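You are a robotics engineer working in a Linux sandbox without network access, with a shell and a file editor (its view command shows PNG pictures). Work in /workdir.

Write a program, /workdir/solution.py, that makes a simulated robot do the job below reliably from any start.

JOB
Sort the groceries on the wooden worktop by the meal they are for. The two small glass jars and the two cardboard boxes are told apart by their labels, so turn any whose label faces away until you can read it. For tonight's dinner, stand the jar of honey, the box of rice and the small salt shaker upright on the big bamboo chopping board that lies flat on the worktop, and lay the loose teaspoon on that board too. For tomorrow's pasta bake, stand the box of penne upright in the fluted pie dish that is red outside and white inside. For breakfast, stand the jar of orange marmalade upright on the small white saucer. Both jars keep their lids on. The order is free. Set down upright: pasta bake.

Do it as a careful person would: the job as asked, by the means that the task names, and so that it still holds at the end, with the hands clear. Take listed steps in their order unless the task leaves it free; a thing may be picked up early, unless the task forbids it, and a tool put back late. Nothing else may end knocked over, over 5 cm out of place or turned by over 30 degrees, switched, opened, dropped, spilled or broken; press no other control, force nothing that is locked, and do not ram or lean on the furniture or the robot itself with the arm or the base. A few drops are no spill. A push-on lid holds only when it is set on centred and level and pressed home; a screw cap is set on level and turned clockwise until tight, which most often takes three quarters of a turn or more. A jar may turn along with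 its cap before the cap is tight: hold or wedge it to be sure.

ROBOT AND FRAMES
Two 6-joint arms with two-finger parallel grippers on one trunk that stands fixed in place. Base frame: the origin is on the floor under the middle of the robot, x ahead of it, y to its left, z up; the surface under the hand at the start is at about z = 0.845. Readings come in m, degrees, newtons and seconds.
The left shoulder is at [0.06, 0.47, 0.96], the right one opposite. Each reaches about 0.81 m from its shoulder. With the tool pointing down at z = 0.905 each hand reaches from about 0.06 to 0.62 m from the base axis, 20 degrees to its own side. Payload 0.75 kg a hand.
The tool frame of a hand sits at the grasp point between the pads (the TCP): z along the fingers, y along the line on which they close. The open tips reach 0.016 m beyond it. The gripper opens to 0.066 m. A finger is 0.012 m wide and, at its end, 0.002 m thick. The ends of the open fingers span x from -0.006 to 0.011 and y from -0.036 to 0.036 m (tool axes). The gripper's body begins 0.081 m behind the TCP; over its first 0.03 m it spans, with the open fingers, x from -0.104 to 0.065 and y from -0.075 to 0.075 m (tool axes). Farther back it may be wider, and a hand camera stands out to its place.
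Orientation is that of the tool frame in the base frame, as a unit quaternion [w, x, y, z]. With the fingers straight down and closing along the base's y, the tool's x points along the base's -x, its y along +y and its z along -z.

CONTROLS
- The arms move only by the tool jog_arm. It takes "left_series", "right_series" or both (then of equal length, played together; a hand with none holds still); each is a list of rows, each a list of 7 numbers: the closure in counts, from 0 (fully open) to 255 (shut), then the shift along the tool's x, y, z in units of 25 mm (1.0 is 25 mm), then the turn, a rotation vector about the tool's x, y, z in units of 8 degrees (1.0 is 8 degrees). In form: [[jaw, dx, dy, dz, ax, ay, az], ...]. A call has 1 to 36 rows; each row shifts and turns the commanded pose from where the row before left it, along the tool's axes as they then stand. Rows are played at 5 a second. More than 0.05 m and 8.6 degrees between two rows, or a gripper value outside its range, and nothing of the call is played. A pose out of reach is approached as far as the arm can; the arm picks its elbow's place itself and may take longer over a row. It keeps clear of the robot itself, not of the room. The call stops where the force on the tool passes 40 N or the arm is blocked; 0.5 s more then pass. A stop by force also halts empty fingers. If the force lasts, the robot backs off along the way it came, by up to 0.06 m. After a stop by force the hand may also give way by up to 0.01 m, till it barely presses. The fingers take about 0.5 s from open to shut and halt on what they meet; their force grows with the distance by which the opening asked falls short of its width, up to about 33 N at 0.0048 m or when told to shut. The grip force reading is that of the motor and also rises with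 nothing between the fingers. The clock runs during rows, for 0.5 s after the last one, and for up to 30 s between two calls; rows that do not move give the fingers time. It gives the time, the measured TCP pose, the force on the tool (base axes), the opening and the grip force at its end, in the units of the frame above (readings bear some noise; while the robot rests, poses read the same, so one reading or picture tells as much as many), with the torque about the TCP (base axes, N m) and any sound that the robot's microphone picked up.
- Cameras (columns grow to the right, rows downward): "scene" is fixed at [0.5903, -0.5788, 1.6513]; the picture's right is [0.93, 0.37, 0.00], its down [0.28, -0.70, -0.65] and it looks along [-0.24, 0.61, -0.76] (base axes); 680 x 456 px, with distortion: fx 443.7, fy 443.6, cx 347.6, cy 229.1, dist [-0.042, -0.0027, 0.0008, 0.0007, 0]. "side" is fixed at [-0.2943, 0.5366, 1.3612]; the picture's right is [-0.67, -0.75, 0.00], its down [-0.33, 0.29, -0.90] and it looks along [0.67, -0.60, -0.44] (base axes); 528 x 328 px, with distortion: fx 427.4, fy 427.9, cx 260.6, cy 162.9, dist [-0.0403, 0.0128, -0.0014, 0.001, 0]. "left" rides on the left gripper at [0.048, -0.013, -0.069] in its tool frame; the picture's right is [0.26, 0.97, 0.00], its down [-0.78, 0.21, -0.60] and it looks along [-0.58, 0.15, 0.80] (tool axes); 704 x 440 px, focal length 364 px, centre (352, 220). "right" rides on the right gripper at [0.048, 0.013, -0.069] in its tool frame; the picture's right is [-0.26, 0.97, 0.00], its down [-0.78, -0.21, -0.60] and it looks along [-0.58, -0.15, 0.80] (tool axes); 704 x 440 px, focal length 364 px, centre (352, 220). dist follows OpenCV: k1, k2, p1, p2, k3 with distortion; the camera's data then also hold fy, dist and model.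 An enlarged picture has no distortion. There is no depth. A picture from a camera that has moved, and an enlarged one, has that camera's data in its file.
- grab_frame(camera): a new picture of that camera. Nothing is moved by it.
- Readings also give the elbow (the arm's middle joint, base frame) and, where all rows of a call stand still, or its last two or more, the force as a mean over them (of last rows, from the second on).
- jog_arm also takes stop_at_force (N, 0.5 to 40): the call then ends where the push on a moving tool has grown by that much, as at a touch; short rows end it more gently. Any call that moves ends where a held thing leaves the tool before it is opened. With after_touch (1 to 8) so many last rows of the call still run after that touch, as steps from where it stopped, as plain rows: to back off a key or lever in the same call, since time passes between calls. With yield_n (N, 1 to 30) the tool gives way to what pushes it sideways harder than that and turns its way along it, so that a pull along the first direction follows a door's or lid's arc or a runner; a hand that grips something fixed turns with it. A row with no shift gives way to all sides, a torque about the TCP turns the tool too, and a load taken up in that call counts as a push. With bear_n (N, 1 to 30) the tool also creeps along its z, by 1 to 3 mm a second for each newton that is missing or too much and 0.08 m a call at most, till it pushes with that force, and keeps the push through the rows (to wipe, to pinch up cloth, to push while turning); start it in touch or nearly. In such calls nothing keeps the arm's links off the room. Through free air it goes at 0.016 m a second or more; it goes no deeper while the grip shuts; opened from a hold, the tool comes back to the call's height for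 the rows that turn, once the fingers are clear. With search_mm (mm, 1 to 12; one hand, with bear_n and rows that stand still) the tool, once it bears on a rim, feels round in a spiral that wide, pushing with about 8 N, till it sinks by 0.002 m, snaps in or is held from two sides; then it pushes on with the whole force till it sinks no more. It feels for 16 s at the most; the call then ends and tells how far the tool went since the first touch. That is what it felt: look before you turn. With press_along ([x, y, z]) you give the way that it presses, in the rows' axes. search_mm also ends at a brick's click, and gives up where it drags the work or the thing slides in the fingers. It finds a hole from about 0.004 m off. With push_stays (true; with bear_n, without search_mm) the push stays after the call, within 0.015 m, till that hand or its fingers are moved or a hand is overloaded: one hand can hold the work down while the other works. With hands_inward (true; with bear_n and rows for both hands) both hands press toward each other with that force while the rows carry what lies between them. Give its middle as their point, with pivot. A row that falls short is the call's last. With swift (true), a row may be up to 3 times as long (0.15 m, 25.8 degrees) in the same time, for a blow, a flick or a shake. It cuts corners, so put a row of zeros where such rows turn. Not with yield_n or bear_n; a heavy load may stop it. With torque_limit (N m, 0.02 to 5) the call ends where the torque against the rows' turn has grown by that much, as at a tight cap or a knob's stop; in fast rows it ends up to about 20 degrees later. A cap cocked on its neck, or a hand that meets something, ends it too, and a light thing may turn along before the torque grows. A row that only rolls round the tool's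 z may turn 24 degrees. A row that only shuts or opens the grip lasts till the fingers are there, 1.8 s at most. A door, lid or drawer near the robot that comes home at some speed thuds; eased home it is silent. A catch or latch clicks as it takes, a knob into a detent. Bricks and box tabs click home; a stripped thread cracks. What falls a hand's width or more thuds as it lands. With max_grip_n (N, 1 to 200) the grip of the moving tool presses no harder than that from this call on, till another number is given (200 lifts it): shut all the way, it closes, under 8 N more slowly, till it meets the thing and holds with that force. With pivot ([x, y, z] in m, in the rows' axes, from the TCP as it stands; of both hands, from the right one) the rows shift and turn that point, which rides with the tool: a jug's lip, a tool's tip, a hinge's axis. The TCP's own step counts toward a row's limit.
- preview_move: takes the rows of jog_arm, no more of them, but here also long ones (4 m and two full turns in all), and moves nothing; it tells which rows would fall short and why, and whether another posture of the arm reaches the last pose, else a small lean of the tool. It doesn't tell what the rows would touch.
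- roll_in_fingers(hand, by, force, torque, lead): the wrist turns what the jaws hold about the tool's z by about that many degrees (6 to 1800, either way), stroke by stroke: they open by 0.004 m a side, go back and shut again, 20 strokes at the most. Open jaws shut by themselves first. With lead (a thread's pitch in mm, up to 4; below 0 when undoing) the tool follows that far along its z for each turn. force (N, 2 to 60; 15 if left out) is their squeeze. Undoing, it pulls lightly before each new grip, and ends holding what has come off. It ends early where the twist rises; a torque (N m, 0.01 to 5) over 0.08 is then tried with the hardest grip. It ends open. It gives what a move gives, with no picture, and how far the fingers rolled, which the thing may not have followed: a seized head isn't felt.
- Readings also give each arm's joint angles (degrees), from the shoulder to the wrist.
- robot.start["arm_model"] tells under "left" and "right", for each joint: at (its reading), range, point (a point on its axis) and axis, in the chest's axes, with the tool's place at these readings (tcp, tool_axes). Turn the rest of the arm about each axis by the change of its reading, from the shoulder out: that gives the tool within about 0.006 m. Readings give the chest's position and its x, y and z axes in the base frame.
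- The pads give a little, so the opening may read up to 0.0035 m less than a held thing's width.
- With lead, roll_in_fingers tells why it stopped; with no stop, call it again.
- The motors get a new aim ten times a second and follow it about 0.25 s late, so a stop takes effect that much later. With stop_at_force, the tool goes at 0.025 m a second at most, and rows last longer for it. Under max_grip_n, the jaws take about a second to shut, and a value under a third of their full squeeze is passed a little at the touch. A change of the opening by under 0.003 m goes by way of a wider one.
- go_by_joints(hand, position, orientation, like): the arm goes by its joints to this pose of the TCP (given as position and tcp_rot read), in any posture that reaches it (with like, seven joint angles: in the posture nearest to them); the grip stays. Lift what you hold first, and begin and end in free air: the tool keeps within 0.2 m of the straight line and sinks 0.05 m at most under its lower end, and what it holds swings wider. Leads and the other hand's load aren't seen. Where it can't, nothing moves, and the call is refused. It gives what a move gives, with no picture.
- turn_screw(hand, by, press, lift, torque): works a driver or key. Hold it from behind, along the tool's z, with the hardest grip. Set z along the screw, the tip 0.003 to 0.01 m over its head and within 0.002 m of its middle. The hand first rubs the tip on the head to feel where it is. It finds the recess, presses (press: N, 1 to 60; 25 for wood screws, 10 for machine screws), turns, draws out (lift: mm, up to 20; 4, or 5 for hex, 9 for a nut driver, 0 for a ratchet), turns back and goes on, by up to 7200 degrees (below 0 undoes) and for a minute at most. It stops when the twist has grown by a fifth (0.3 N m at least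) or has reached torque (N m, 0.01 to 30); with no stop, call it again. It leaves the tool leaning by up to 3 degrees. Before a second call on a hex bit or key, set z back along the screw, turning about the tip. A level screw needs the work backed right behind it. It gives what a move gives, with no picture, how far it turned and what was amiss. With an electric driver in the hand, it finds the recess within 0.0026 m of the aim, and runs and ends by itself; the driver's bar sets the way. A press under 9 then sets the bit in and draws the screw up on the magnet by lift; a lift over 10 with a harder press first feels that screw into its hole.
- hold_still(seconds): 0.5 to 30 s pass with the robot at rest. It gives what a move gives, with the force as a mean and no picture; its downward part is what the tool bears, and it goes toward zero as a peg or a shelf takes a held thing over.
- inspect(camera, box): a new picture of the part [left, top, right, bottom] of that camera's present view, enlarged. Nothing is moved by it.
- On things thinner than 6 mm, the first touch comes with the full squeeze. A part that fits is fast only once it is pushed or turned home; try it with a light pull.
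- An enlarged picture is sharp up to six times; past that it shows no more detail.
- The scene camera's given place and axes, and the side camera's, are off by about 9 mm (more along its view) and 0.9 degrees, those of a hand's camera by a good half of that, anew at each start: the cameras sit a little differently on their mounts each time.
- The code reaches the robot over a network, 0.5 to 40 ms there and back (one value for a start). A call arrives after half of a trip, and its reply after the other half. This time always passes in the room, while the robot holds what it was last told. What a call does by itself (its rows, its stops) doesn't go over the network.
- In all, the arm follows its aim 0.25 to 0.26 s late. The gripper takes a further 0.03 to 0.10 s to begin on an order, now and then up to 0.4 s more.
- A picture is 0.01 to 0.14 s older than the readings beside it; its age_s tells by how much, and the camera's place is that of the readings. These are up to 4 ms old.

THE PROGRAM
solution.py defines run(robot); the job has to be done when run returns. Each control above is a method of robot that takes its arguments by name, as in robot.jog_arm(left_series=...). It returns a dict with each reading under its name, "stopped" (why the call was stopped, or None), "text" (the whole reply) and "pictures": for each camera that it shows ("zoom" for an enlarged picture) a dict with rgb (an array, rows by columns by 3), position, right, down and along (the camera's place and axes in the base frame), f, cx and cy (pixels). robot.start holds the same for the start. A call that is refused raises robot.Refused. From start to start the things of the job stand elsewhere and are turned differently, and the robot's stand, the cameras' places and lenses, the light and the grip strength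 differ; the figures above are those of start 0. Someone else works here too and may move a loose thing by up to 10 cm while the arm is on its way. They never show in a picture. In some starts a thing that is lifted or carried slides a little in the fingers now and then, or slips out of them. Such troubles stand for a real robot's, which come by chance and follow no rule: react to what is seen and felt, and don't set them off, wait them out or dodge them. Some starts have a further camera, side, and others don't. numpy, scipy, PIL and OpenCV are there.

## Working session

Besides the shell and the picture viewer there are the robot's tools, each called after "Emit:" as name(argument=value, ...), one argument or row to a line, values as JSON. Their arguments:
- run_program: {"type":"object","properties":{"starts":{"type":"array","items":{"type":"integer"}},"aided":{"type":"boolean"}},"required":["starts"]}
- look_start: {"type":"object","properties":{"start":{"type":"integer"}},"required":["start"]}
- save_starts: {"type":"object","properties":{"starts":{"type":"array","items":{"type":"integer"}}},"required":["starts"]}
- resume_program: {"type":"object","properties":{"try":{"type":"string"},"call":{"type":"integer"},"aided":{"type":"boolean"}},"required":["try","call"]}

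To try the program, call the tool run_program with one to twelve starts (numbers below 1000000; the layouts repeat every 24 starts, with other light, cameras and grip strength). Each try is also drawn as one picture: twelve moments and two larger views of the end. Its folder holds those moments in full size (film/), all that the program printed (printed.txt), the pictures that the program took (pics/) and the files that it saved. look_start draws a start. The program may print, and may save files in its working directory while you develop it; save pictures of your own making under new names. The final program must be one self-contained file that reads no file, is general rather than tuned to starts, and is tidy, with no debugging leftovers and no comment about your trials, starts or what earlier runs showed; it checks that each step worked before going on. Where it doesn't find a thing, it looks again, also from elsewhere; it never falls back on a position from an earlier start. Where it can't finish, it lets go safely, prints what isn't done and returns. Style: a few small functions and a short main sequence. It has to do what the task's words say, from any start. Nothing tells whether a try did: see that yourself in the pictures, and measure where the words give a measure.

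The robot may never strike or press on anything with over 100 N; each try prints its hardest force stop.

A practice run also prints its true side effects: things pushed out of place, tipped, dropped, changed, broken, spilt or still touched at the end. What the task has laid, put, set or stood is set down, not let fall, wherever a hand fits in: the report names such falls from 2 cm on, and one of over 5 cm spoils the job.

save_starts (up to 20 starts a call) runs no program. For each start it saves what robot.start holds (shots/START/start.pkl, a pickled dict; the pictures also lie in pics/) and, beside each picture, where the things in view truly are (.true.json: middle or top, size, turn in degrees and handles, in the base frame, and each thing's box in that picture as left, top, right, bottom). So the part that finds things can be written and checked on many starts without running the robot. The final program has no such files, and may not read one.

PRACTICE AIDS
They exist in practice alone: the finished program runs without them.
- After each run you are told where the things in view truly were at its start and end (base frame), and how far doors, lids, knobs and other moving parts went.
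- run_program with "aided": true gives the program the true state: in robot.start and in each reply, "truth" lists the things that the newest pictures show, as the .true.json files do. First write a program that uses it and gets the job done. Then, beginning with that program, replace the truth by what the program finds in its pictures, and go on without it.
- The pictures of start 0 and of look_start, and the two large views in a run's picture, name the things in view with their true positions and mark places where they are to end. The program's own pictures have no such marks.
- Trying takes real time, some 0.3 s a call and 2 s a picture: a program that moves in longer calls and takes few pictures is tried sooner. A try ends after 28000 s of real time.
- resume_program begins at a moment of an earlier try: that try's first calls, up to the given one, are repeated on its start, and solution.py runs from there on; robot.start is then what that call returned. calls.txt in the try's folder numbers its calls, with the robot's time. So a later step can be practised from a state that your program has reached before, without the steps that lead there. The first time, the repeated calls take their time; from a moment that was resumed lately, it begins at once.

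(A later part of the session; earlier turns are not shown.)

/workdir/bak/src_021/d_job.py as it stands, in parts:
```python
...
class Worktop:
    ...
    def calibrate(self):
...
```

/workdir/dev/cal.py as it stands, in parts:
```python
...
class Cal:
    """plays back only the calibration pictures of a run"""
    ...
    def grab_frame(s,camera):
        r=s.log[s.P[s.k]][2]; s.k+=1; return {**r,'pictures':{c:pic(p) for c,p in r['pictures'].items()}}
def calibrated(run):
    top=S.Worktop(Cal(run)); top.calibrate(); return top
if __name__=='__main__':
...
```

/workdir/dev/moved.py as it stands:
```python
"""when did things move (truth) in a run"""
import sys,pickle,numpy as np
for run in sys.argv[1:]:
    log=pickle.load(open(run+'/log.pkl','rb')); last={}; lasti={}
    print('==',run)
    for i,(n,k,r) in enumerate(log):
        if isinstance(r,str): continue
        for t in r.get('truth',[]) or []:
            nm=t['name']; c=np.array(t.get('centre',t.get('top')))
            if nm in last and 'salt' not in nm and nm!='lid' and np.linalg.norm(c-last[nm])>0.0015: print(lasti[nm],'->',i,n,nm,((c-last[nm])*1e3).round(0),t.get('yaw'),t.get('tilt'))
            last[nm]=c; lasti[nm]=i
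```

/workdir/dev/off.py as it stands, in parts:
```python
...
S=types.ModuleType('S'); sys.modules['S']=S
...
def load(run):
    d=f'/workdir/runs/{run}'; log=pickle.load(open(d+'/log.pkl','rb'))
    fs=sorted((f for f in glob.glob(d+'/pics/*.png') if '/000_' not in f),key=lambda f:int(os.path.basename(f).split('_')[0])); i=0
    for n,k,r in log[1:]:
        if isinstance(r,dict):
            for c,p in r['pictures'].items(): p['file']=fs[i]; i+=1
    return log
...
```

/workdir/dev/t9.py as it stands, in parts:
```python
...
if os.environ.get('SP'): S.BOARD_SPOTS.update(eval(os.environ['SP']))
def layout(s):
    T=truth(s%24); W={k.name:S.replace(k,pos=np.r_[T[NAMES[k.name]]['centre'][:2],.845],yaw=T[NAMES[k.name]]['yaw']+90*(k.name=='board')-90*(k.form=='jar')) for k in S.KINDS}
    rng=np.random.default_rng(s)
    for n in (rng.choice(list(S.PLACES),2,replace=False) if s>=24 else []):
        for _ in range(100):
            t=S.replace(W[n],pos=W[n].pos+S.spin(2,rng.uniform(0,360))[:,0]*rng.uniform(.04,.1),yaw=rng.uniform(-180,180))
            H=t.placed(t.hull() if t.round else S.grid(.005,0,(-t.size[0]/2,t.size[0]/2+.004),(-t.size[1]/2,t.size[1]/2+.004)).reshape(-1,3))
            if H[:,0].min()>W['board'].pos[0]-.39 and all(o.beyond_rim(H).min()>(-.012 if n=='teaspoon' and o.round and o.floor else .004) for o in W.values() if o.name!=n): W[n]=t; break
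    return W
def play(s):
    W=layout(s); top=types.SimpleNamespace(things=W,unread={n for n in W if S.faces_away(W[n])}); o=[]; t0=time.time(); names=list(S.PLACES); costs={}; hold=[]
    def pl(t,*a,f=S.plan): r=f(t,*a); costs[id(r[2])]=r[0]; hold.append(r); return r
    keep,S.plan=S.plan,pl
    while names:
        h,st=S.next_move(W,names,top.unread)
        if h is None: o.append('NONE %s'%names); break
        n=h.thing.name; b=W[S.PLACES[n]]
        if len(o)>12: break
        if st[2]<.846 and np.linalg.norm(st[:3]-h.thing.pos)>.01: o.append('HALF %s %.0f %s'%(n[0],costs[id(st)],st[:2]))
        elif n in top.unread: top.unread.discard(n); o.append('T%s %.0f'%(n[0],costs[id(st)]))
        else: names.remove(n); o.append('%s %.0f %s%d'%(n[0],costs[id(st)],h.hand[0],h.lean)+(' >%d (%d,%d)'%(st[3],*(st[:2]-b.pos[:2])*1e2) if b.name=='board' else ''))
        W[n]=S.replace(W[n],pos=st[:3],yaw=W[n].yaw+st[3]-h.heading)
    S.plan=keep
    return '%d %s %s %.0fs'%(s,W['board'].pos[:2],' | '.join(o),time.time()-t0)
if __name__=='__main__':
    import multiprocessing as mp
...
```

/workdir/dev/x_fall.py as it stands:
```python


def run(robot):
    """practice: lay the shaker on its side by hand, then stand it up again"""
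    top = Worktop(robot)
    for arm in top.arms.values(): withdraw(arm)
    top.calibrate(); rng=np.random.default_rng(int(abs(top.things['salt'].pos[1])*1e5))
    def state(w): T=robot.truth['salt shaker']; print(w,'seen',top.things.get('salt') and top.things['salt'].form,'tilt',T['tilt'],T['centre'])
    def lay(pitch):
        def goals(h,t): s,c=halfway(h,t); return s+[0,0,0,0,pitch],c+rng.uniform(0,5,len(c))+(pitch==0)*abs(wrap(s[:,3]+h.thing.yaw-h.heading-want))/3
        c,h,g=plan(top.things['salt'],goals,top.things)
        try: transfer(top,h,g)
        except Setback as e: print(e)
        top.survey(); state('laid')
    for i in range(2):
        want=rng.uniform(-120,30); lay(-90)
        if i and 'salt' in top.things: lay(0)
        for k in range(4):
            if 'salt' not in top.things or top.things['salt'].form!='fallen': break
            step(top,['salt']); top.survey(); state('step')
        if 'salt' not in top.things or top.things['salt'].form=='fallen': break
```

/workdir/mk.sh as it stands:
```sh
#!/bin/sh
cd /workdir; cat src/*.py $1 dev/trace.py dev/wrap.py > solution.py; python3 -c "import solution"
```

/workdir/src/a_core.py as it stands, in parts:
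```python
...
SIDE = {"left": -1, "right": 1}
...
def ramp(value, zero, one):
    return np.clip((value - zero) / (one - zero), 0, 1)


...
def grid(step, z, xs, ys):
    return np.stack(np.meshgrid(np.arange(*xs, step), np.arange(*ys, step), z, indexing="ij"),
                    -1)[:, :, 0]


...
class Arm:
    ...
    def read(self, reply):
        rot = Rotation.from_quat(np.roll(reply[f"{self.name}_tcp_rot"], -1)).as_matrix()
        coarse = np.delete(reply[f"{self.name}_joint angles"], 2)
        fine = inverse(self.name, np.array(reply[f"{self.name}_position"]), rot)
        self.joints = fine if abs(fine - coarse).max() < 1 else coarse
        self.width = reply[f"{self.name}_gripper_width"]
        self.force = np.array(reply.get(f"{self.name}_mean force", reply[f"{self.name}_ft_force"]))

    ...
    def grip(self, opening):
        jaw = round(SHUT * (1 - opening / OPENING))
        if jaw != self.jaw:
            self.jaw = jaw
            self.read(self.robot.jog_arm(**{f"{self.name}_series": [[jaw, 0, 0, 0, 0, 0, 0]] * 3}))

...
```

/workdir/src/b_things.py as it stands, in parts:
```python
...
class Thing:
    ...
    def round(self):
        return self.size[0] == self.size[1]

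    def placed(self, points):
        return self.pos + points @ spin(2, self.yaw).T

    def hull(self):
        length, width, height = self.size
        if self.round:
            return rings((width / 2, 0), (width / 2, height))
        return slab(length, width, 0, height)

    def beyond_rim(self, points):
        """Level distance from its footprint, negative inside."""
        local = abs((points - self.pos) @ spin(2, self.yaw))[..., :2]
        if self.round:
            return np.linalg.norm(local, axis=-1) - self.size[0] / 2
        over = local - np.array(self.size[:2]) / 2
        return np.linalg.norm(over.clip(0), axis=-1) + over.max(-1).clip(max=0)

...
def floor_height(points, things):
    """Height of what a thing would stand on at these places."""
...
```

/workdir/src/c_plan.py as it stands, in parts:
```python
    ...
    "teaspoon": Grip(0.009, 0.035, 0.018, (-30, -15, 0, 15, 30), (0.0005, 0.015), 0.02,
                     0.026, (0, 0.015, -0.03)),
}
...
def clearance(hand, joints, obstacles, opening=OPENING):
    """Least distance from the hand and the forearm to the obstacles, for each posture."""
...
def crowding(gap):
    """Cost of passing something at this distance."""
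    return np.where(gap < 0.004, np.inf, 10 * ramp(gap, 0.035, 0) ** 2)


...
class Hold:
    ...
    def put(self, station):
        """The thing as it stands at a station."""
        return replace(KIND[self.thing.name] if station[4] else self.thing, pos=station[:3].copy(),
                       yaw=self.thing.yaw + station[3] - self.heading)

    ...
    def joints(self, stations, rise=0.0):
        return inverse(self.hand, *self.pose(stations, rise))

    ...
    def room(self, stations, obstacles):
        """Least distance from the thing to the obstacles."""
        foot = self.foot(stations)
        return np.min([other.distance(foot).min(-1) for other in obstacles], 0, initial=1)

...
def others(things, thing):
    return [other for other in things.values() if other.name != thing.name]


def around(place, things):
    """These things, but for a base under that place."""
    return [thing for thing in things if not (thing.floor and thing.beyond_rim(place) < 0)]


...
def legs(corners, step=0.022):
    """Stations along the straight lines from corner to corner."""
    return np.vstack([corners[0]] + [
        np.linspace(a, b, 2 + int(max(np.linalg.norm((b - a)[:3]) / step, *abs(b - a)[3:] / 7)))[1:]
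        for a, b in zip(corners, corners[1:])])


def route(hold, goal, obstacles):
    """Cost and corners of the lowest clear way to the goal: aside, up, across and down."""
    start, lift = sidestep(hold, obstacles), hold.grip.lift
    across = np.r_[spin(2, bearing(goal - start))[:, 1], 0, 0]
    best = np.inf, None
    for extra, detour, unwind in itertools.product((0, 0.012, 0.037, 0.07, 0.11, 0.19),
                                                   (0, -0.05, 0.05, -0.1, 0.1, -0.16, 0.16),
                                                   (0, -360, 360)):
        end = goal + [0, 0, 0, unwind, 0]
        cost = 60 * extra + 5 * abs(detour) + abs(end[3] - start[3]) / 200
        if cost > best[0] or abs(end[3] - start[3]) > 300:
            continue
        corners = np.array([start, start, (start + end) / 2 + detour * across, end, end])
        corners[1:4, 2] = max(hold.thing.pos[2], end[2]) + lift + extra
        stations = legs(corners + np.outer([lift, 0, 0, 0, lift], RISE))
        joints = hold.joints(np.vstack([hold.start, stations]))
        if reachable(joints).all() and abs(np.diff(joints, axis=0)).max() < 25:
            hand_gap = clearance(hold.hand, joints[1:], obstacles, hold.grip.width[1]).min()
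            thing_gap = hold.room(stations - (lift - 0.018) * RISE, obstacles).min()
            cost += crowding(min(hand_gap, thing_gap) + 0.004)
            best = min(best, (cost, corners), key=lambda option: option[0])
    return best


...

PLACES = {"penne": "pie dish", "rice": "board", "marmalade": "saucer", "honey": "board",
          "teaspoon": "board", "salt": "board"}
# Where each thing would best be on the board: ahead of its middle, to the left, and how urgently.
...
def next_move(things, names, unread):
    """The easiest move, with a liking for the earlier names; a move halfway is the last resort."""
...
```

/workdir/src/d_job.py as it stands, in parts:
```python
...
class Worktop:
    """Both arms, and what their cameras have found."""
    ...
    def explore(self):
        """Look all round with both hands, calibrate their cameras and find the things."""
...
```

View /workdir/view/a.png

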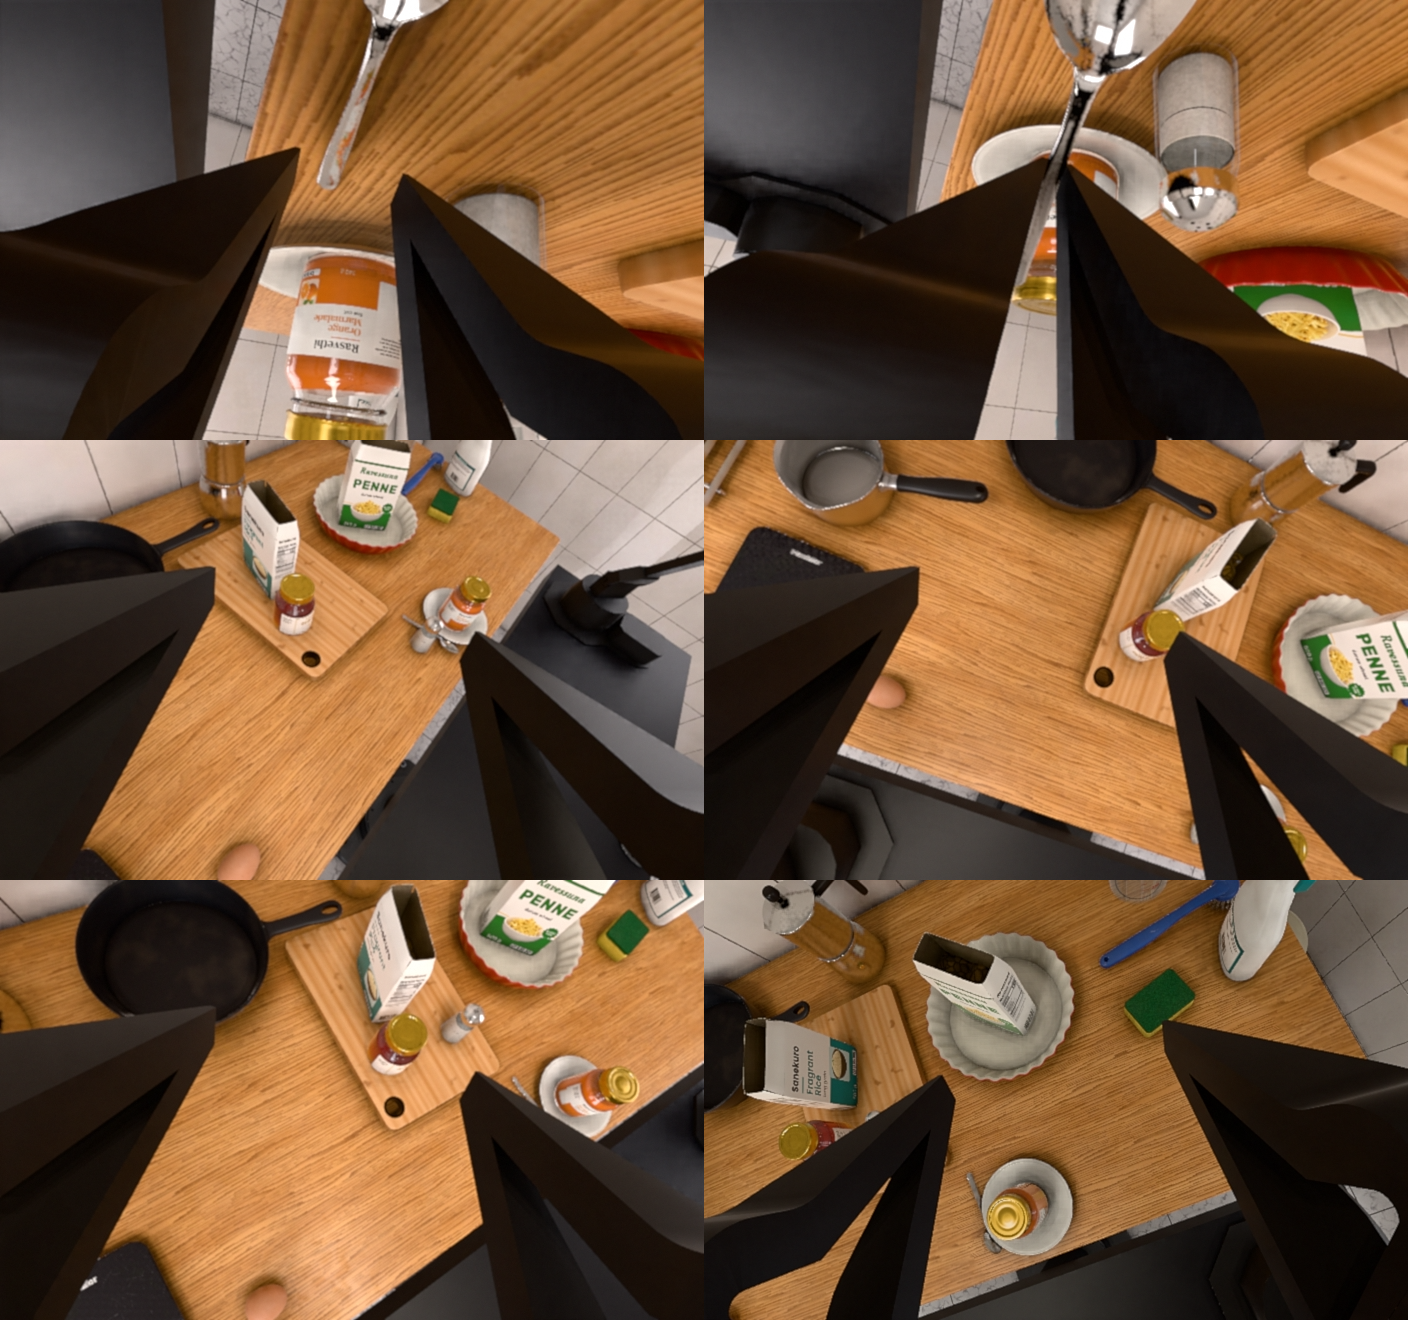

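```bash
cd /workdir && cat > dev/x_resume.py <<'E'


_explore=Worktop.explore
def _resumed(self):
    _explore(self); self.unread.clear(); self.set_down=set(PLACES)
Worktop.explore=_resumed
E
./mk.sh dev/x_resume.py; sed -i 's/top.calibrate()/top.explore()/' dev/x_fall.py; python3 - <<'E'
s=open('/workdir/dev/cal.py').read().replace("top=S.Worktop(Cal(run)); top.calibrate()","S.withdraw=lambda a:None; top=S.Worktop(Cal(run)); top.explore()"); open('/workdir/dev/cal.py','w').write(s)
E
```

```text
(no output)
```

Emit:
resume_program(
  try="022_start107",
  call=278,
  aided=true,
)

```text
start 107: the program ran to its end; ended at 372 s after 0 calls; force stops 0; side effects: tea spoon was dropped, not set down; picture: runs/023_start107/film.png
truly, at the start (base frame, m): honey jar middle [0.354, 0.072, 0.893], turned -81.0 degrees; bamboo chopping board middle [0.59, 0.07, 0.854], turned -90.0 degrees; fragrant rice box middle [0.359, 0.254, 0.93], turned 147.0 degrees; salt shaker middle [0.317, -0.032, 0.889], turned -113.0 degrees; teaspoon middle [0.235, 0.01, 0.852], turned 100.0 degrees; pasta box middle [0.42, -0.26, 0.94], turned -90.0 degrees; pie dish middle [0.621, -0.229, 0.867], turned -4.0 degrees; orange marmalade jar middle [0.273, -0.298, 0.896], turned 16.0 degrees; saucer middle [0.3, -0.15, 0.855], turned -90.0 degrees; lid middle [0.354, 0.072, 0.937], turned -81.0 degrees; lid middle [0.273, -0.298, 0.944], turned 16.0 degrees; egg middle [0.3, 0.46, 0.866], turned -90.0 degrees
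truly, at the end (base frame, m): honey jar middle [0.523, 0.129, 0.911], turned -80.0 degrees; bamboo chopping board middle [0.59, 0.07, 0.854], turned -90.0 degrees; fragrant rice box middle [0.63, 0.087, 0.948], turned 164.0 degrees; salt shaker middle [0.317, -0.032, 0.889], turned -113.0 degrees; teaspoon middle [0.316, -0.073, 0.852], turned -178.0 degrees; pasta box middle [0.625, -0.224, 0.947], turned -135.0 degrees; pie dish middle [0.621, -0.229, 0.867], turned -5.0 degrees; orange marmalade jar middle [0.3, -0.147, 0.903], turned -122.0 degrees; saucer middle [0.3, -0.15, 0.855], turned -90.0 degrees; spray bottle trigger middle [0.516, -0.607, 1.07], turned to -0.0 degrees (shut 0.0, open 20.0)
truly, parts that move: spray bottle trigger turns from 0 (shut) to 20 (open) degrees: -0 at the start, -0 to -0 on the way, -0 at the end; top drawer slides from 0 (shut) to 475 (open) mm: 0 at the start, 0 to 0 on the way, 0 at the end; left double base unit door turns from 0 (shut) to 108 (open) degrees: 0 at the start, 0 to 0 on the way, 0 at the end
Traceback (most recent call last):
  File "solution.py", line 1361, in run
    try: _run(L)
         ~~~~^^^
  File "solution.py", line 1290, in run
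    top = Worktop(robot)
  File "solution.py", line 1021, in __init__
    self.arms = {name: Arm(robot, name) for name in SIDE}
                       ~~~^^^^^^^^^^^^^
  File "solution.py", line 1316, in g
    r=f(*a,**k); show(r,*a,**k); return r
  File "solution.py", line 329, in __init__
    camera = robot.start["pictures"][name]
             ~~~~~~~~~~~~~~~~~~~~~~~^^^^^^
KeyError: 'left'

real s 0 cpu 0
```

```bash
cd /workdir && cat >> dev/x_resume.py <<'E'
_run0=run
def run(robot):
    robot.start={**robot.start,'pictures':{h:robot._r.grab_frame(camera=h)['pictures'][h] for h in SIDE}}
    robot.log[0]=('start',{},robot.start); _run0(robot)
E
./mk.sh dev/x_resume.py
```

```text
(no output)
```

Emit:
resume_program(
  try="022_start107",
  call=278,
  aided=true,
)

```text
start 107: the program ran to its end; ended at 662 s after 204 calls; force stops 0; side effects: tea spoon was dropped, not set down; picture: runs/024_start107/film.png
truly, at the start (base frame, m): honey jar middle [0.354, 0.072, 0.893], turned -81.0 degrees; bamboo chopping board middle [0.59, 0.07, 0.854], turned -90.0 degrees; fragrant rice box middle [0.359, 0.254, 0.93], turned 147.0 degrees; salt shaker middle [0.317, -0.032, 0.889], turned -113.0 degrees; teaspoon middle [0.235, 0.01, 0.852], turned 100.0 degrees; pasta box middle [0.42, -0.26, 0.94], turned -90.0 degrees; pie dish middle [0.621, -0.229, 0.867], turned -4.0 degrees; orange marmalade jar middle [0.273, -0.298, 0.896], turned 16.0 degrees; saucer middle [0.3, -0.15, 0.855], turned -90.0 degrees; lid middle [0.354, 0.072, 0.937], turned -81.0 degrees; lid middle [0.273, -0.298, 0.944], turned 16.0 degrees; egg middle [0.3, 0.46, 0.866], turned -90.0 degrees
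truly, at the end (base frame, m): honey jar middle [0.523, 0.129, 0.911], turned -80.0 degrees; bamboo chopping board middle [0.59, 0.07, 0.854], turned -90.0 degrees; fragrant rice box middle [0.63, 0.087, 0.948], turned 164.0 degrees; salt shaker middle [0.504, 0.006, 0.907], turned -97.0 degrees; teaspoon middle [0.316, -0.073, 0.852], turned -178.0 degrees; pasta box middle [0.625, -0.224, 0.947], turned -135.0 degrees; pie dish middle [0.621, -0.229, 0.867], turned -5.0 degrees; orange marmalade jar middle [0.3, -0.147, 0.903], turned -122.0 degrees; saucer middle [0.3, -0.15, 0.855], turned -90.0 degrees; spray bottle trigger middle [0.516, -0.607, 1.07], turned to -0.0 degrees (shut 0.0, open 20.0)
truly, parts that move: spray bottle trigger turns from 0 (shut) to 20 (open) degrees: -0 at the start, -0 to -0 on the way, -0 at the end; top drawer slides from 0 (shut) to 475 (open) mm: 0 at the start, 0 to 0 on the way, 0 at the end; kitchen scale tare button slides from 0 (shut) to 2 (open) mm: -0 at the start, -0 to -0 on the way, -0 at the end; left double base unit door turns from 0 (shut) to 108 (open) degrees: 0 at the start, 0 to 0 on the way, 0 at the end
salt: the fingers did not get down beside it
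Not done: teaspoon on the board
real s 263 cpu 76
```

```bash
cd /workdir && grep -E "FIND|TRACK|SETBACK|DISTURBED|PLAN" runs/024_start107/trace.txt | sed -E 's/penne.*pie d/../' | cut -c1-200 | head -30; ls runs/024_start107/pics | head -12 | tr '\n' ' '
```

```text
[60 p20] TRACK 18  MISSING ['..ish', 'saucer', 'salt', 'board', 'teaspoon']
[60 p20] FIND 18 .. 0.74 e(-1,1) | sauce 0.80 e(-3,1) | salt 0.58 e(-4,1) | board 0.15 e(-63,-30) | teasp 0.70 e(-3,1) MISSING ['rice', 'honey']
[60 p20] PLAN teaspoon inf None None
[60 p20] PLAN salt 4.2 ('right', 40, -30) [ 0.5709 -0.0655  0.863  15.      0.    ]
[73 p24] SETBACK the fingers did not get down beside it
[81 p26] TRACK 2 .. 0.80 e(-1,1) | sauce 0.80 e(-3,1) | teasp 0.48 e(-3,1) MISSING ['rice', 'honey', 'salt', 'board']
[99 p32] TRACK 6 .. 0.77 e(-1,1) | sauce 0.84 e(-3,0) | teasp 0.54 e(-3,1) MISSING ['rice', 'honey', 'salt', 'board']
[99 p32] FIND 6 .. 0.77 e(-1,1) | sauce 0.84 e(-3,0) | salt 0.60 e(-4,2) | board 0.16 e(-62,-31) | teasp 0.54 e(-3,1) MISSING ['rice']
[135 p44] TRACK 16 .. 0.76 e(-1,1) | sauce 0.83 e(-3,1) | teasp 0.57 e(-3,1) MISSING ['rice', 'honey', 'salt', 'board']
[135 p44] FIND 16 .. 0.76 e(-1,1) | sauce 0.83 e(-3,1) | salt 0.57 e(-4,1) | board 0.38 e(-5,2) | teasp 0.57 e(-3,1) MISSING ['rice', 'honey']
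[135 p44] PLAN teaspoon inf None None
[135 p44] PLAN salt 3.7 ('left', 40, -90) [  0.5005   0.0069   0.863  -75.       0.    ]
[172 p52] TRACK 2 .. 0.80 e(-1,1) | sauce 0.85 e(-3,1) | salt 0.70 e(-4,3) | board 0.43 e(-5,1) | teasp 0.42 e(-3,-0) MISSING ['rice', 'honey']
[190 p58] TRACK 6 .. 0.77 e(-1,1) | sauce 0.85 e(-3,1) | salt 0.65 e(-4,3) | board 0.37 e(-5,2) | teasp 0.50 e(-4,-0) MISSING ['rice', 'honey']
[190 p58] FIND 6 .. 0.77 e(-1,1) | sauce 0.85 e(-3,1) | salt 0.65 e(-4,3) | board 0.37 e(-5,2) | teasp 0.50 e(-4,-0) MISSING []
[190 p58] PLAN teaspoon inf None None
[190 p58] PLAN teaspoon inf None None
[194 p60] TRACK 2 .. 0.83 e(-1,1) | sauce 0.83 e(-3,1) | salt 0.69 e(-4,3) | board 0.52 e(-5,1) | teasp 0.46 e(-4,-0) MISSING []
[194 p60] PLAN teaspoon inf None None
[194 p60] PLAN teaspoon inf None None
[198 p62] TRACK 2 .. 0.82 e(-1,1) | sauce 0.83 e(-3,1) | salt 0.69 e(-4,3) | board 0.50 e(-5,1) | teasp 0.45 e(-4,0) MISSING []
[198 p62] PLAN teaspoon inf None None
[198 p62] PLAN teaspoon inf None None
[202 p64] TRACK 2 .. 0.82 e(-1,1) | sauce 0.82 e(-3,0) | salt 0.70 e(-4,3) | board 0.54 e(-5,1) | teasp 0.46 e(-4,0) MISSING []
316_left.json 316_left.png 317_right.json 317_right.png 321_left.json 321_left.png 324_left.json 324_left.png 327_left.json 327_left.png 330_left.json 330_left.png 
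```

```bash
cd /workdir && grep -E "^\[(6[1-9]|7[0-3]) " runs/024_start107/trace.txt | cut -c1-190; python3 dev/moved.py runs/024_start107 | head
```

```text
[61 p20]     grip 0.0662 w 66.1 [ 0.2934 -0.073   1.1765]
[62 p20]     follow 11  at [ 0.305 -0.027  0.954] off [-1.2  2.7 -3.6] dq [ 0.1  0.8 -0.7  0.2  0.1 -0.3] F [ 5. 17.  3.] w 66.1
[64 p21]   fit salt 0.36 e(-4,1) shift [ 0.4 -0.2  0. ] 0.0 errs [ 1.36  0.94 -0.88 -3.52  1.41 -1.33]
[65 p21]     follow 2  at [ 0.306 -0.027  0.954] off [ 1.  -1.1 -4.5] dq [-0.2  0.4  0.2  0.1 -0.1  0.1] F [ 0. -1. -3.] w 66.1
[67 p22]   fit salt 0.31 e(-3,1) shift [0.6 0.6 0. ] 0.0 errs [ 1.28  0.94 -0.93 -3.4   1.26 -1.36]
[68 p22]     follow 2  at [ 0.306 -0.027  0.954] off [-0.5  0.2 -3.1] dq [ 0.   0.3  0.1  0.1 -0.1 -0.1] F [ 5. 21.  2.] w 66.1
[70 p23]   fit salt 0.37 e(-3,1) shift [ 0.  -0.3  0. ] 0.0 errs [ 1.24  0.92 -0.95 -3.38  1.33 -1.54]
[72 p24] calm penne 0.98 marma 0.95 pie d 0.98 sauce 0.96 salt 0.94 board 0.98 teasp 0.97
[73 p24]     follow 9  at [ 0.306 -0.027  0.909] off [ 0.5 -1.   6.3] dq [-0.  -0.7  0.1 -0.1  0.3  0.1] F [-2. -8. -2.] w 66.1
[73 p24] SETBACK the fingers did not get down beside it
== runs/024_start107
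```

```bash
cd /workdir && python3 - <<'E'
s=open('dev/t9.py').read()
s=s.replace("        W[n]=S.replace(W[n],pos=st[:3]","        c=S.route(h,st,S.others(W,h.thing))[1]; ex=c[2,2]-max(h.thing.pos[2],st[2])-h.grip.lift\n        if ex>(.04 if n=='penne' else .02): o[-1]+=' HIGH%d'%(ex*1e3+.5)\n        W[n]=S.replace(W[n],pos=st[:3]")
open('dev/t9.py','w').write(s)
E
OMP_NUM_THREADS=1 timeout 560 python3 dev/t9.py $(seq 0 23) > /tmp/t9a.txt 2>&1; sed -E 's/ >-?[0-9]+//g' /tmp/t9a.txt | cut -c1-170
```

```text
0 [0.59 0.22] p 5 r58 | r 3 l50 (5,0) | Tm 1 | m 2 r0 | h 2 l30 (-4,5) | t 3 l-15 (-12,-2) | s 3 l30 (-2,-6) 18s
1 [0.59 0.22] p 6 r66 | r 3 l50 (5,0) | m 2 r15 | Th 1 | h 2 l15 (-4,5) | t 2 l0 (-14,-2) | s 4 l15 (-6,-6) 17s
2 [0.59 0.22] p 5 r50 | r 3 l50 (5,0) | m 2 r15 | Th 0 | h 2 l15 (-4,5) | t 3 l-15 (-12,-2) | s 7 l30 (-6,-6) 15s
3 [0.59 0.22] p 5 r66 | r 3 l50 (5,0) | Tm 0 | m 2 r15 | h 3 l15 (-4,5) | t 3 l0 (-14,-2) | s 3 l15 (-6,-6) 19s
4 [0.59 0.17] p 5 r50 | r 3 l50 (5,0) | Tm 1 | m 2 r0 | Th 3 | h 2 l30 (-4,5) | t 3 l0 (-14,-2) | s 6 l30 (-6,-6) 14s
5 [0.59 0.17] p 5 r50 | r 3 l50 (5,0) | m 2 r0 | Th 2 | h 2 l30 (-4,5) | t 9 l-30 (-8,-4) HIGH70 | s 3 l0 (-12,1) 15s
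6 [0.69 0.17] p 7 r66 | r 9 l58 (1,2) | Tm 1 | m 2 r15 | h 7 l30 (-8,5) | t 11 l-30 (-8,-6) | HALF s 4 [0.34 0.09] HIGH37 | s 5 l30 (-14,0) 13s
7 [0.59 0.17] p 5 r66 | r 4 l50 (5,0) | Tm 0 | m 2 r0 | Th 1 | h 2 l30 (-4,5) | t 3 l0 (-14,-2) | s 4 l30 (-6,-6) 18s
8 [0.64 0.22] p 6 r66 | r 3 l58 (5,0) | Tm 1 | m 2 r0 | h 2 l30 (-4,5) | t 2 l0 (-14,-2) | s 3 l30 (-6,-6) 16s
9 [0.59 0.12] p 5 r40 | r 3 l58 (5,0) | m 2 r0 | Th 4 | h 2 l30 (-4,5) | t 3 l0 (-14,-2) | s 6 r40 (-8,-6) 13s
10 [0.59 0.12] p 6 r66 | r 3 l58 (5,0) | Tm 1 | m 2 r0 | h 3 l30 (-4,5) | t 3 l0 (-14,-2) | s 5 r40 (-8,-6) 13s
11 [0.59 0.07] p 5 r40 | r 9 l50 (3,2) | Tm 1 | m 2 r0 | h 5 l30 (-6,5) | t 13 l-30 (-8,-4) HIGH70 | s 5 l15 (-14,3) 19s
12 [0.59 0.17] p 5 r50 | r 3 l50 (5,0) | Tm 0 | m 2 r0 | h 3 l30 (-4,5) | t 3 l0 (-14,-2) | s 2 l30 (-6,-6) 16s
13 [0.59 0.22] p 5 r50 | r 3 l50 (5,0) | m 2 r15 | h 2 l30 (-4,5) | t 2 l0 (-14,-2) | s 3 l15 (-6,-6) 19s
14 [0.59 0.17] p 5 r58 | r 4 l50 (5,0) | m 2 r0 | Th 2 | h 2 l30 (-4,5) | t 3 l0 (-14,-2) | s 3 l30 (-6,-6) 18s
15 [0.64 0.17] p 6 r58 | r 5 l58 (5,0) | Tm 1 | m 2 r0 | h 3 l30 (-4,5) | t 3 l0 (-14,-2) | s 3 l30 (-6,-6) 15s
16 [0.59 0.17] p 5 r50 | r 3 l50 (5,0) | m 2 r0 | h 2 l30 (-4,5) | t 3 l0 (-14,-2) | s 3 l30 (-6,-6) 17s
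17 [0.64 0.22] p 6 r66 | r 4 l58 (5,0) | m 2 r15 | h 2 l30 (-4,5) | t 2 l0 (-14,-2) | s 6 l30 (-8,-6) 13s
18 [0.59 0.22] p 5 r66 | r 3 l50 (5,0) | Tm 1 | m 2 r15 | Th 1 | h 2 l15 (-4,5) | t 2 l0 (-14,-2) | s 3 l15 (-6,-6) 17s
19 [0.59 0.17] p 5 r50 | r 3 l50 (5,0) | Tm 1 | m 2 r0 | h 2 l30 (-4,5) | t 7 l15 (-14,-2) | s 3 l30 (-4,-6) 19s
20 [0.59 0.17] p 5 r40 | r 3 l50 (5,0) | Tm 0 | m 2 r0 | h 3 l30 (-4,5) | t 3 l0 (-14,-2) | s 4 l40 (-6,-6) 16s
21 [0.59 0.12] p 5 r50 | r 8 l58 (5,0) | m 2 r0 | h 3 l30 (-4,5) | t 4 l0 (-14,-2) | s 3 l40 (-6,-6) 18s
22 [0.59 0.17] p 5 r66 | r 3 l50 (5,0) | Tm 0 | m 2 r0 | Th 5 | h 3 l30 (-4,5) | t 3 l0 (-14,-2) | s 3 l30 (-6,-6) 25s
23 [0.64 0.17] p 6 r66 | r 5 l58 (5,0) | Tm 0 | m 2 r0 | Th 4 | h 2 l30 (-4,5) | t 3 l0 (-14,-2) | s 4 l30 (-6,-6) 15s
```

```bash
cd /workdir && python3 - <<'E'
import sys; sys.path.insert(0,'dev'); from ed import *
sub(C,'''PLACES = {"penne": "pie dish", "rice": "board", "marmalade": "saucer", "honey": "board",
          "teaspoon": "board", "salt": "board"}''','''PLACES = {"penne": "pie dish", "rice": "board", "honey": "board", "teaspoon": "board",
          "salt": "board", "marmalade": "saucer"}''',
'cost = 60 * extra + 5 * abs(detour)','cost = 2500 * extra**2 + 5 * abs(detour)',
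'0.026, (0, 0.015, -0.03))','0.026, (0, 0.015, -0.03, -0.05))')
E
OMP_NUM_THREADS=1 timeout 560 python3 dev/t9.py $(seq 0 23) > /tmp/t9b.txt 2>&1; sed -E 's/ >-?[0-9]+//g' /tmp/t9b.txt | cut -c1-170
```

```text
0 [0.59 0.22] p 7 r58 | r 3 l50 (5,0) | h 2 l30 (-4,5) | t 3 l-15 (-12,-2) | s 3 l30 (-2,-6) | Tm 1 | m 2 r0 22s
1 [0.59 0.22] p 7 r66 | r 3 l50 (5,0) | Th 1 | h 2 l15 (-4,5) | t 2 l0 (-14,-2) | s 3 l15 (-6,-6) | m 2 r15 25s
2 [0.59 0.22] p 6 r50 | r 3 l50 (5,0) | Th 0 | h 2 l15 (-4,5) | t 2 l0 (-14,-2) | s 3 l15 (-6,-6) | m 2 r15 22s
3 [0.59 0.22] p 7 r66 | r 3 l50 (5,0) | h 3 l15 (-4,5) | t 3 l0 (-14,-2) | s 3 l15 (-6,-6) | Tm 0 | m 2 r15 26s
4 [0.59 0.17] p 6 r50 | r 3 l50 (5,0) | Th 3 | h 2 l30 (-4,5) | t 2 l0 (-14,-2) | s 3 l40 (-6,-6) | Tm 1 | m 2 r0 20s
5 [0.59 0.17] p 6 r50 | r 3 l50 (5,0) | Th 2 | h 2 l30 (-4,5) | t 9 l15 (-14,-2) | s 3 l30 (-6,-6) | m 2 r0 20s
6 [0.69 0.17] p 8 r66 | r 9 l58 (1,2) | h 7 l30 (-8,5) | t 11 l-30 (-8,-6) | s 7 l40 (-14,0) | Tm 1 | m 2 r15 11s
7 [0.59 0.17] p 7 r66 | r 4 l50 (5,0) | Th 1 | h 2 l30 (-4,5) | t 3 l0 (-14,-2) | s 3 l30 (-6,-6) | Tm 0 | m 2 r0 23s
8 [0.64 0.22] p 7 r66 | r 3 l58 (5,0) | h 2 l30 (-4,5) | t 2 l0 (-14,-2) | s 3 l30 (-6,-6) | Tm 1 | m 2 r0 19s
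9 [0.59 0.12] p 6 r40 | r 3 l58 (5,0) | Th 4 | h 2 l30 (-4,5) | t 3 l0 (-14,-2) | s 3 l40 (-6,-6) | m 2 r0 15s
10 [0.59 0.12] p 7 r66 | r 3 l58 (5,0) | h 3 l30 (-4,5) | t 3 l0 (-14,-2) | s 3 l40 (-6,-6) | Tm 1 | m 2 r0 15s
11 [0.59 0.07] p 6 r40 | r 9 l50 (3,2) | h 5 l30 (-6,5) | t 13 l-30 (-8,-4) | s 5 l15 (-14,3) | Tm 1 | m 2 r0 21s
12 [0.59 0.17] p 6 r50 | r 3 l50 (5,0) | h 3 l30 (-4,5) | t 3 l0 (-14,-2) | s 2 l30 (-6,-6) | Tm 0 | m 2 r0 17s
13 [0.59 0.22] p 6 r50 | r 3 l50 (5,0) | h 2 l30 (-4,5) | t 2 l0 (-14,-2) | s 2 l15 (-6,-6) | m 2 r15 22s
14 [0.59 0.17] p 6 r58 | r 4 l50 (5,0) | Th 2 | h 2 l30 (-4,5) | t 3 l0 (-14,-2) | s 3 l30 (-6,-6) | m 2 r0 21s
15 [0.64 0.17] p 7 r58 | r 5 l58 (5,0) | h 3 l30 (-4,5) | t 3 l0 (-14,-2) | s 3 l40 (-6,-6) | Tm 1 | m 2 r0 16s
16 [0.59 0.17] p 6 r50 | r 3 l50 (5,0) | h 2 l30 (-4,5) | t 3 l0 (-14,-2) | s 3 l30 (-6,-6) | m 2 r0 17s
17 [0.64 0.22] p 8 r66 | r 4 l58 (5,0) | h 2 l30 (-4,5) | t 2 l0 (-14,-2) | s 3 l30 (-6,-6) | m 2 r15 14s
18 [0.59 0.22] p 7 r66 | r 3 l50 (5,0) | Th 1 | h 2 l15 (-4,5) | t 2 l0 (-14,-2) | s 2 l15 (-6,-6) | Tm 1 | m 2 r15 20s
19 [0.59 0.17] p 6 r50 | r 3 l50 (5,0) | h 2 l30 (-4,5) | t 7 l15 (-14,-2) | s 3 l30 (-6,-6) | Tm 1 | m 2 r0 20s
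20 [0.59 0.17] p 6 r40 | r 3 l50 (5,0) | h 3 l30 (-4,5) | t 2 l0 (-14,-2) | s 3 l30 (-6,-6) | Tm 0 | m 2 r0 18s
21 [0.59 0.12] p 6 r50 | r 8 l58 (5,0) | h 3 l30 (-4,5) | t 4 l0 (-14,-2) | s 3 l40 (-6,-6) | m 2 r0 17s
22 [0.59 0.17] p 7 r66 | r 3 l50 (5,0) | Th 5 | h 3 l30 (-4,5) | t 3 l0 (-14,-2) | s 3 l30 (-6,-6) | Tm 0 | m 2 r0 23s
23 [0.64 0.17] p 8 r66 | r 5 l58 (5,0) | Th 4 | h 2 l30 (-4,5) | t 3 l0 (-14,-2) | s 4 l40 (-6,-6) | Tm 0 | m 2 r0 16s
```

```bash
cd /workdir && cat > dev/t11.py <<'E'
"""gaps of the planned moves, and whether a thing left anywhere on its way can be taken up again"""
from t9 import *
def gaps(h,st,W):
    O=S.others(W,h.thing); c=S.route(h,st,O)[1]; lift=h.grip.lift
    s=S.legs(c+np.outer([lift,0,0,0,lift],S.RISE))
    e=[min(S.clearance(h.hand,h.joints(x,r),S.around(x[:3],O),h.grip.opening) for r in (0,h.grip.hover)) for x in (h.start,st)]
    return np.r_[e,S.clearance(h.hand,h.joints(s),O,h.grip.width[1]).min(),h.room(s,[o for o in O if not o.floor]).min()]*1e3,s
def go(s):
    W=layout(s); names=list(S.PLACES); o=[]; keep=[]
    while names:
        h,st=S.next_move(W,names,set()); n=h.thing.name; g,path=gaps(h,st,W)
        if g.min()<18: o.append('%s sh%d %s'%(n[0],h.shift*1e3,g.round().astype(int)))
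        keep.append((dict(W),list(names),n,[h.put(p) for p in path]))
        if st[2]>.846: names.remove(n)
        W[n]=h.put(st)
    pickle.dump(keep,open('/tmp/moves%d.pkl'%s,'wb'))
    return '%d %s'%(s,' | '.join(o))
if __name__=='__main__':
    import multiprocessing as mp
    for r in mp.Pool(2).imap(go,map(int,sys.argv[1:])): print(r,flush=True)
E
OMP_NUM_THREADS=1 timeout 560 python3 dev/t11.py $(seq 0 23) 2>&1 | tail -30
```

```text
0 r sh0 [ 79 106  97  17] | t sh0 [52 38 17 17]
1 
2 r sh0 [ 41 106  55  18]
3 
4 
5 t sh0 [13 26 17 21]
6 t sh0 [30 17 17 38]
7 
8 
9 
10 
11 t sh15 [30 27 17  4]
12 
13 
14 
15 
16 
17 
18 
19 t sh0 [15 46 17 43]
20 
21 
22 
23 
```

```bash
cd /workdir && python3 - <<'E'
import sys; sys.path.insert(0,'dev'); from ed import *
sub(C,'10 * ramp(gap, 0.035, 0) ** 2)','10 * ramp(gap, 0.035, 0) ** 2 + 15 * ramp(gap, 0.014, 0))')
E
cat > dev/t12.py <<'E'
"""leave a thing somewhere along its way (from t11's files) and play the rest"""
from t9 import *
WHAT=os.environ.get('WHAT','teaspoon').split(',')
def go(seed):
    rng=np.random.default_rng(seed); keep=[k for k in pickle.load(open('/tmp/moves%d.pkl'%(seed%24),'rb')) if k[2] in WHAT]
    W,names,n,path=keep[rng.integers(len(keep))]; sp=n=='teaspoon'
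    for _ in range(200):
        t=path[rng.integers(len(path))]; t=S.replace(t,pos=t.pos+rng.normal(0,.02 if sp else .004,3),yaw=t.yaw+rng.normal(0,25 if sp else 5))
        H=t.placed(t.hull() if t.round else S.grid(.005,0,(-t.size[0]/2,t.size[0]/2+.004),(-t.size[1]/2,t.size[1]/2+.004)).reshape(-1,3))
        if all(o.beyond_rim(H).min()>(-.012 if sp and o.floor else .002) or (o.floor and (o.beyond_rim(H).max()<0 or sp and not o.round)) for o in W.values() if o.name!=n): break
    t.pos[2]=S.floor_height(t.pos,W.values()); W[n]=t; o=[]
    while names and len(o)<9:
        h,st=S.next_move(W,names,set())
        if not h: o.append('NONE %s'%names); break
        m=h.thing.name; o.append(m[0]+('' if st[2]>.846 else 'HALF')+('%d'%(h.shift*1e3) if h.shift else ''))
        if st[2]>.846: names.remove(m)
        W[m]=h.put(st)
        if n not in names and (not sp or 'salt' not in names): break
    return '%d %s %s %.0f: %s'%(seed,n[:4],t.pos,t.yaw,' '.join(o))
if __name__=='__main__':
    import multiprocessing as mp
    for r in mp.Pool(2).imap(go,map(int,sys.argv[1:])): print(r,flush=True)
E
OMP_NUM_THREADS=1 python3 dev/t11.py 5 11; OMP_NUM_THREADS=1 python3 dev/t9.py 5 11;  OMP_NUM_THREADS=1 timeout 500 python3 dev/t12.py $(seq 0 95) > /tmp/t12.txt 2>&1; cut -d: -f2 /tmp/t12.txt | sort | uniq -c; grep -E "NONE|Error" /tmp/t12.txt
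```

```text
5 t sh0 [13 26 17 21]
11 t sh-50 [20  6 11 22]
5 [0.59 0.17] p 6 r50 | r 3 l50 >-45 (5,0) | Th 2 | h 2 l30 >-60 (-4,5) | t 10 l15 >90 (-14,-2) | s 3 l30 >0 (-6,-6) | m 2 r0 20s
11 [0.59 0.07] p 6 r40 | r 9 l50 >-15 (3,2) | h 5 l30 >-15 (-6,5) | s 2 r40 >30 (-8,-6) | Tm 1 | m 2 r0 | t 40 l-15 >90 (-14,-2) 28s
      4  s m NONE ['teaspoon']
      5  s m t-30
      5  s m t-50
      9  s m t15
     68  t s
      1  t-30
      3  t-50
      1  t15 s
21 teas [0.402 0.103 0.845] 86: s m NONE ['teaspoon']
22 teas [0.398 0.109 0.845] 114: s m NONE ['teaspoon']
76 teas [0.405 0.153 0.845] 121: s m NONE ['teaspoon']
78 teas [0.563 0.103 0.863] -143: s m NONE ['teaspoon']
```

```bash
cd /workdir && python3 - <<'E'
s=open('dev/t9.py').read()
s=s.replace("def layout(s):","if os.environ.get('ORDER'): S.PLACES={n:S.PLACES[n] for n in ('penne','rice','honey','salt','teaspoon','marmalade')}\ndef layout(s):")
open('dev/t9.py','w').write(s)
E
ORDER=1 SP="{'salt':(-0.025,-0.07,60)}" OMP_NUM_THREADS=1 timeout 560 python3 dev/t9.py $(seq 0 23) > /tmp/t9b.txt 2>&1; sed -E 's/ >-?[0-9]+//g; s/\| (Tm|m) .*//; s/p [0-9]+ r[0-9]+//' /tmp/t9b.txt | cut -c1-170; grep -c NONE /tmp/t9b.txt;  grep -E "m 2.*t " /tmp/t9b.txt
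```

```text
0 [0.59 0.22]  | r 3 l50 (5,0) | h 2 l30 (-4,5) | s 2 l30 (-2,-7) | t 3 l0 (-14,-2) 
1 [0.59 0.22]  | r 3 l50 (5,0) | Th 1 | h 2 l15 (-4,5) | s 3 l40 (-2,-7) | t 3 l0 (-14,-2) 
2 [0.59 0.22]  | r 3 l50 (5,0) | Th 0 | h 2 l15 (-4,5) | s 3 l40 (-2,-7) | t 3 l0 (-14,-2) 
3 [0.59 0.22]  | r 3 l50 (5,0) | h 3 l15 (-4,5) | s 3 l40 (-2,-7) | t 3 l0 (-14,-2) 
4 [0.59 0.17]  | r 3 l50 (5,0) | Th 3 | h 2 l30 (-4,5) | s 3 l40 (-2,-7) | t 3 l0 (-14,-2) 
5 [0.59 0.17]  | r 3 l50 (5,0) | Th 2 | h 2 l30 (-4,5) | s 2 l40 (-2,-7) | t 3 l0 (-14,-2) 
6 [0.69 0.17]  | r 9 l58 (1,2) | h 7 l30 (-8,5) | s 6 l40 (-8,-7) 
7 [0.59 0.17]  | r 4 l50 (5,0) | Th 1 | h 2 l30 (-4,5) | s 2 l40 (-2,-7) | t 3 l0 (-14,-2) 
8 [0.64 0.22]  | r 3 l58 (5,0) | h 2 l30 (-4,5) | s 2 l40 (-2,-7) | t 3 l0 (-14,-2) 
9 [0.59 0.12]  | r 3 l58 (5,0) | Th 4 | h 2 l30 (-4,5) | s 4 l40 (-4,-7) | t 5 l0 (-14,-2) 
10 [0.59 0.12]  | r 3 l58 (5,0) | h 3 l30 (-4,5) | s 4 l40 (-4,-7) | t 5 l0 (-14,-2) 
11 [0.59 0.07]  | r 9 l50 (3,2) | h 5 l30 (-6,5) | s 4 r40 (-4,-7) | t 10 l0 (-14,-2) 
12 [0.59 0.17]  | r 3 l50 (5,0) | h 3 l30 (-4,5) | s 3 l40 (-2,-7) | t 3 l0 (-14,-2) 
13 [0.59 0.22]  | r 3 l50 (5,0) | h 2 l30 (-4,5) | s 2 l30 (-2,-7) | t 3 l0 (-14,-2) 
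14 [0.59 0.17]  | r 4 l50 (5,0) | Th 2 | h 2 l30 (-4,5) | s 3 l40 (-2,-7) | t 3 l0 (-14,-2) 
15 [0.64 0.17]  | r 5 l58 (5,0) | h 3 l30 (-4,5) | s 4 l40 (-4,-7) | t 5 l0 (-14,-2) 
16 [0.59 0.17]  | r 3 l50 (5,0) | h 2 l30 (-4,5) | s 2 l40 (-2,-7) | t 3 l0 (-14,-2) 
17 [0.64 0.22]  | r 4 l58 (5,0) | h 2 l30 (-4,5) | s 2 l40 (-2,-7) | t 3 l0 (-14,-2) 
18 [0.59 0.22]  | r 3 l50 (5,0) | Th 1 | h 2 l15 (-4,5) | s 3 l40 (-2,-7) | t 3 l0 (-14,-2) 
19 [0.59 0.17]  | r 3 l50 (5,0) | h 2 l30 (-4,5) | s 3 l40 (-2,-7) | t 3 l0 (-14,-2) 
20 [0.59 0.17]  | r 3 l50 (5,0) | h 3 l30 (-4,5) | s 3 l40 (-2,-7) | t 3 l0 (-14,-2) 
21 [0.59 0.12]  | r 8 l58 (5,0) | h 3 l30 (-4,5) | s 4 l40 (-4,-7) | t 5 l0 (-14,-2) 
22 [0.59 0.17]  | r 3 l50 (5,0) | Th 5 | h 3 l30 (-4,5) | s 3 l40 (-2,-7) | t 3 l0 (-14,-2) 
23 [0.64 0.17]  | r 5 l58 (5,0) | Th 4 | h 2 l30 (-4,5) | s 4 l40 (-4,-7) | t 5 l0 (-14,-2) 
0
6 [0.69 0.17] p 8 r66 | r 9 l58 >-15 (1,2) | h 7 l30 >0 (-8,5) | s 6 l40 >-15 (-8,-7) | Tm 1 | m 2 r15 | t 22 l-30 >-180 (-8,-2) 15s
```

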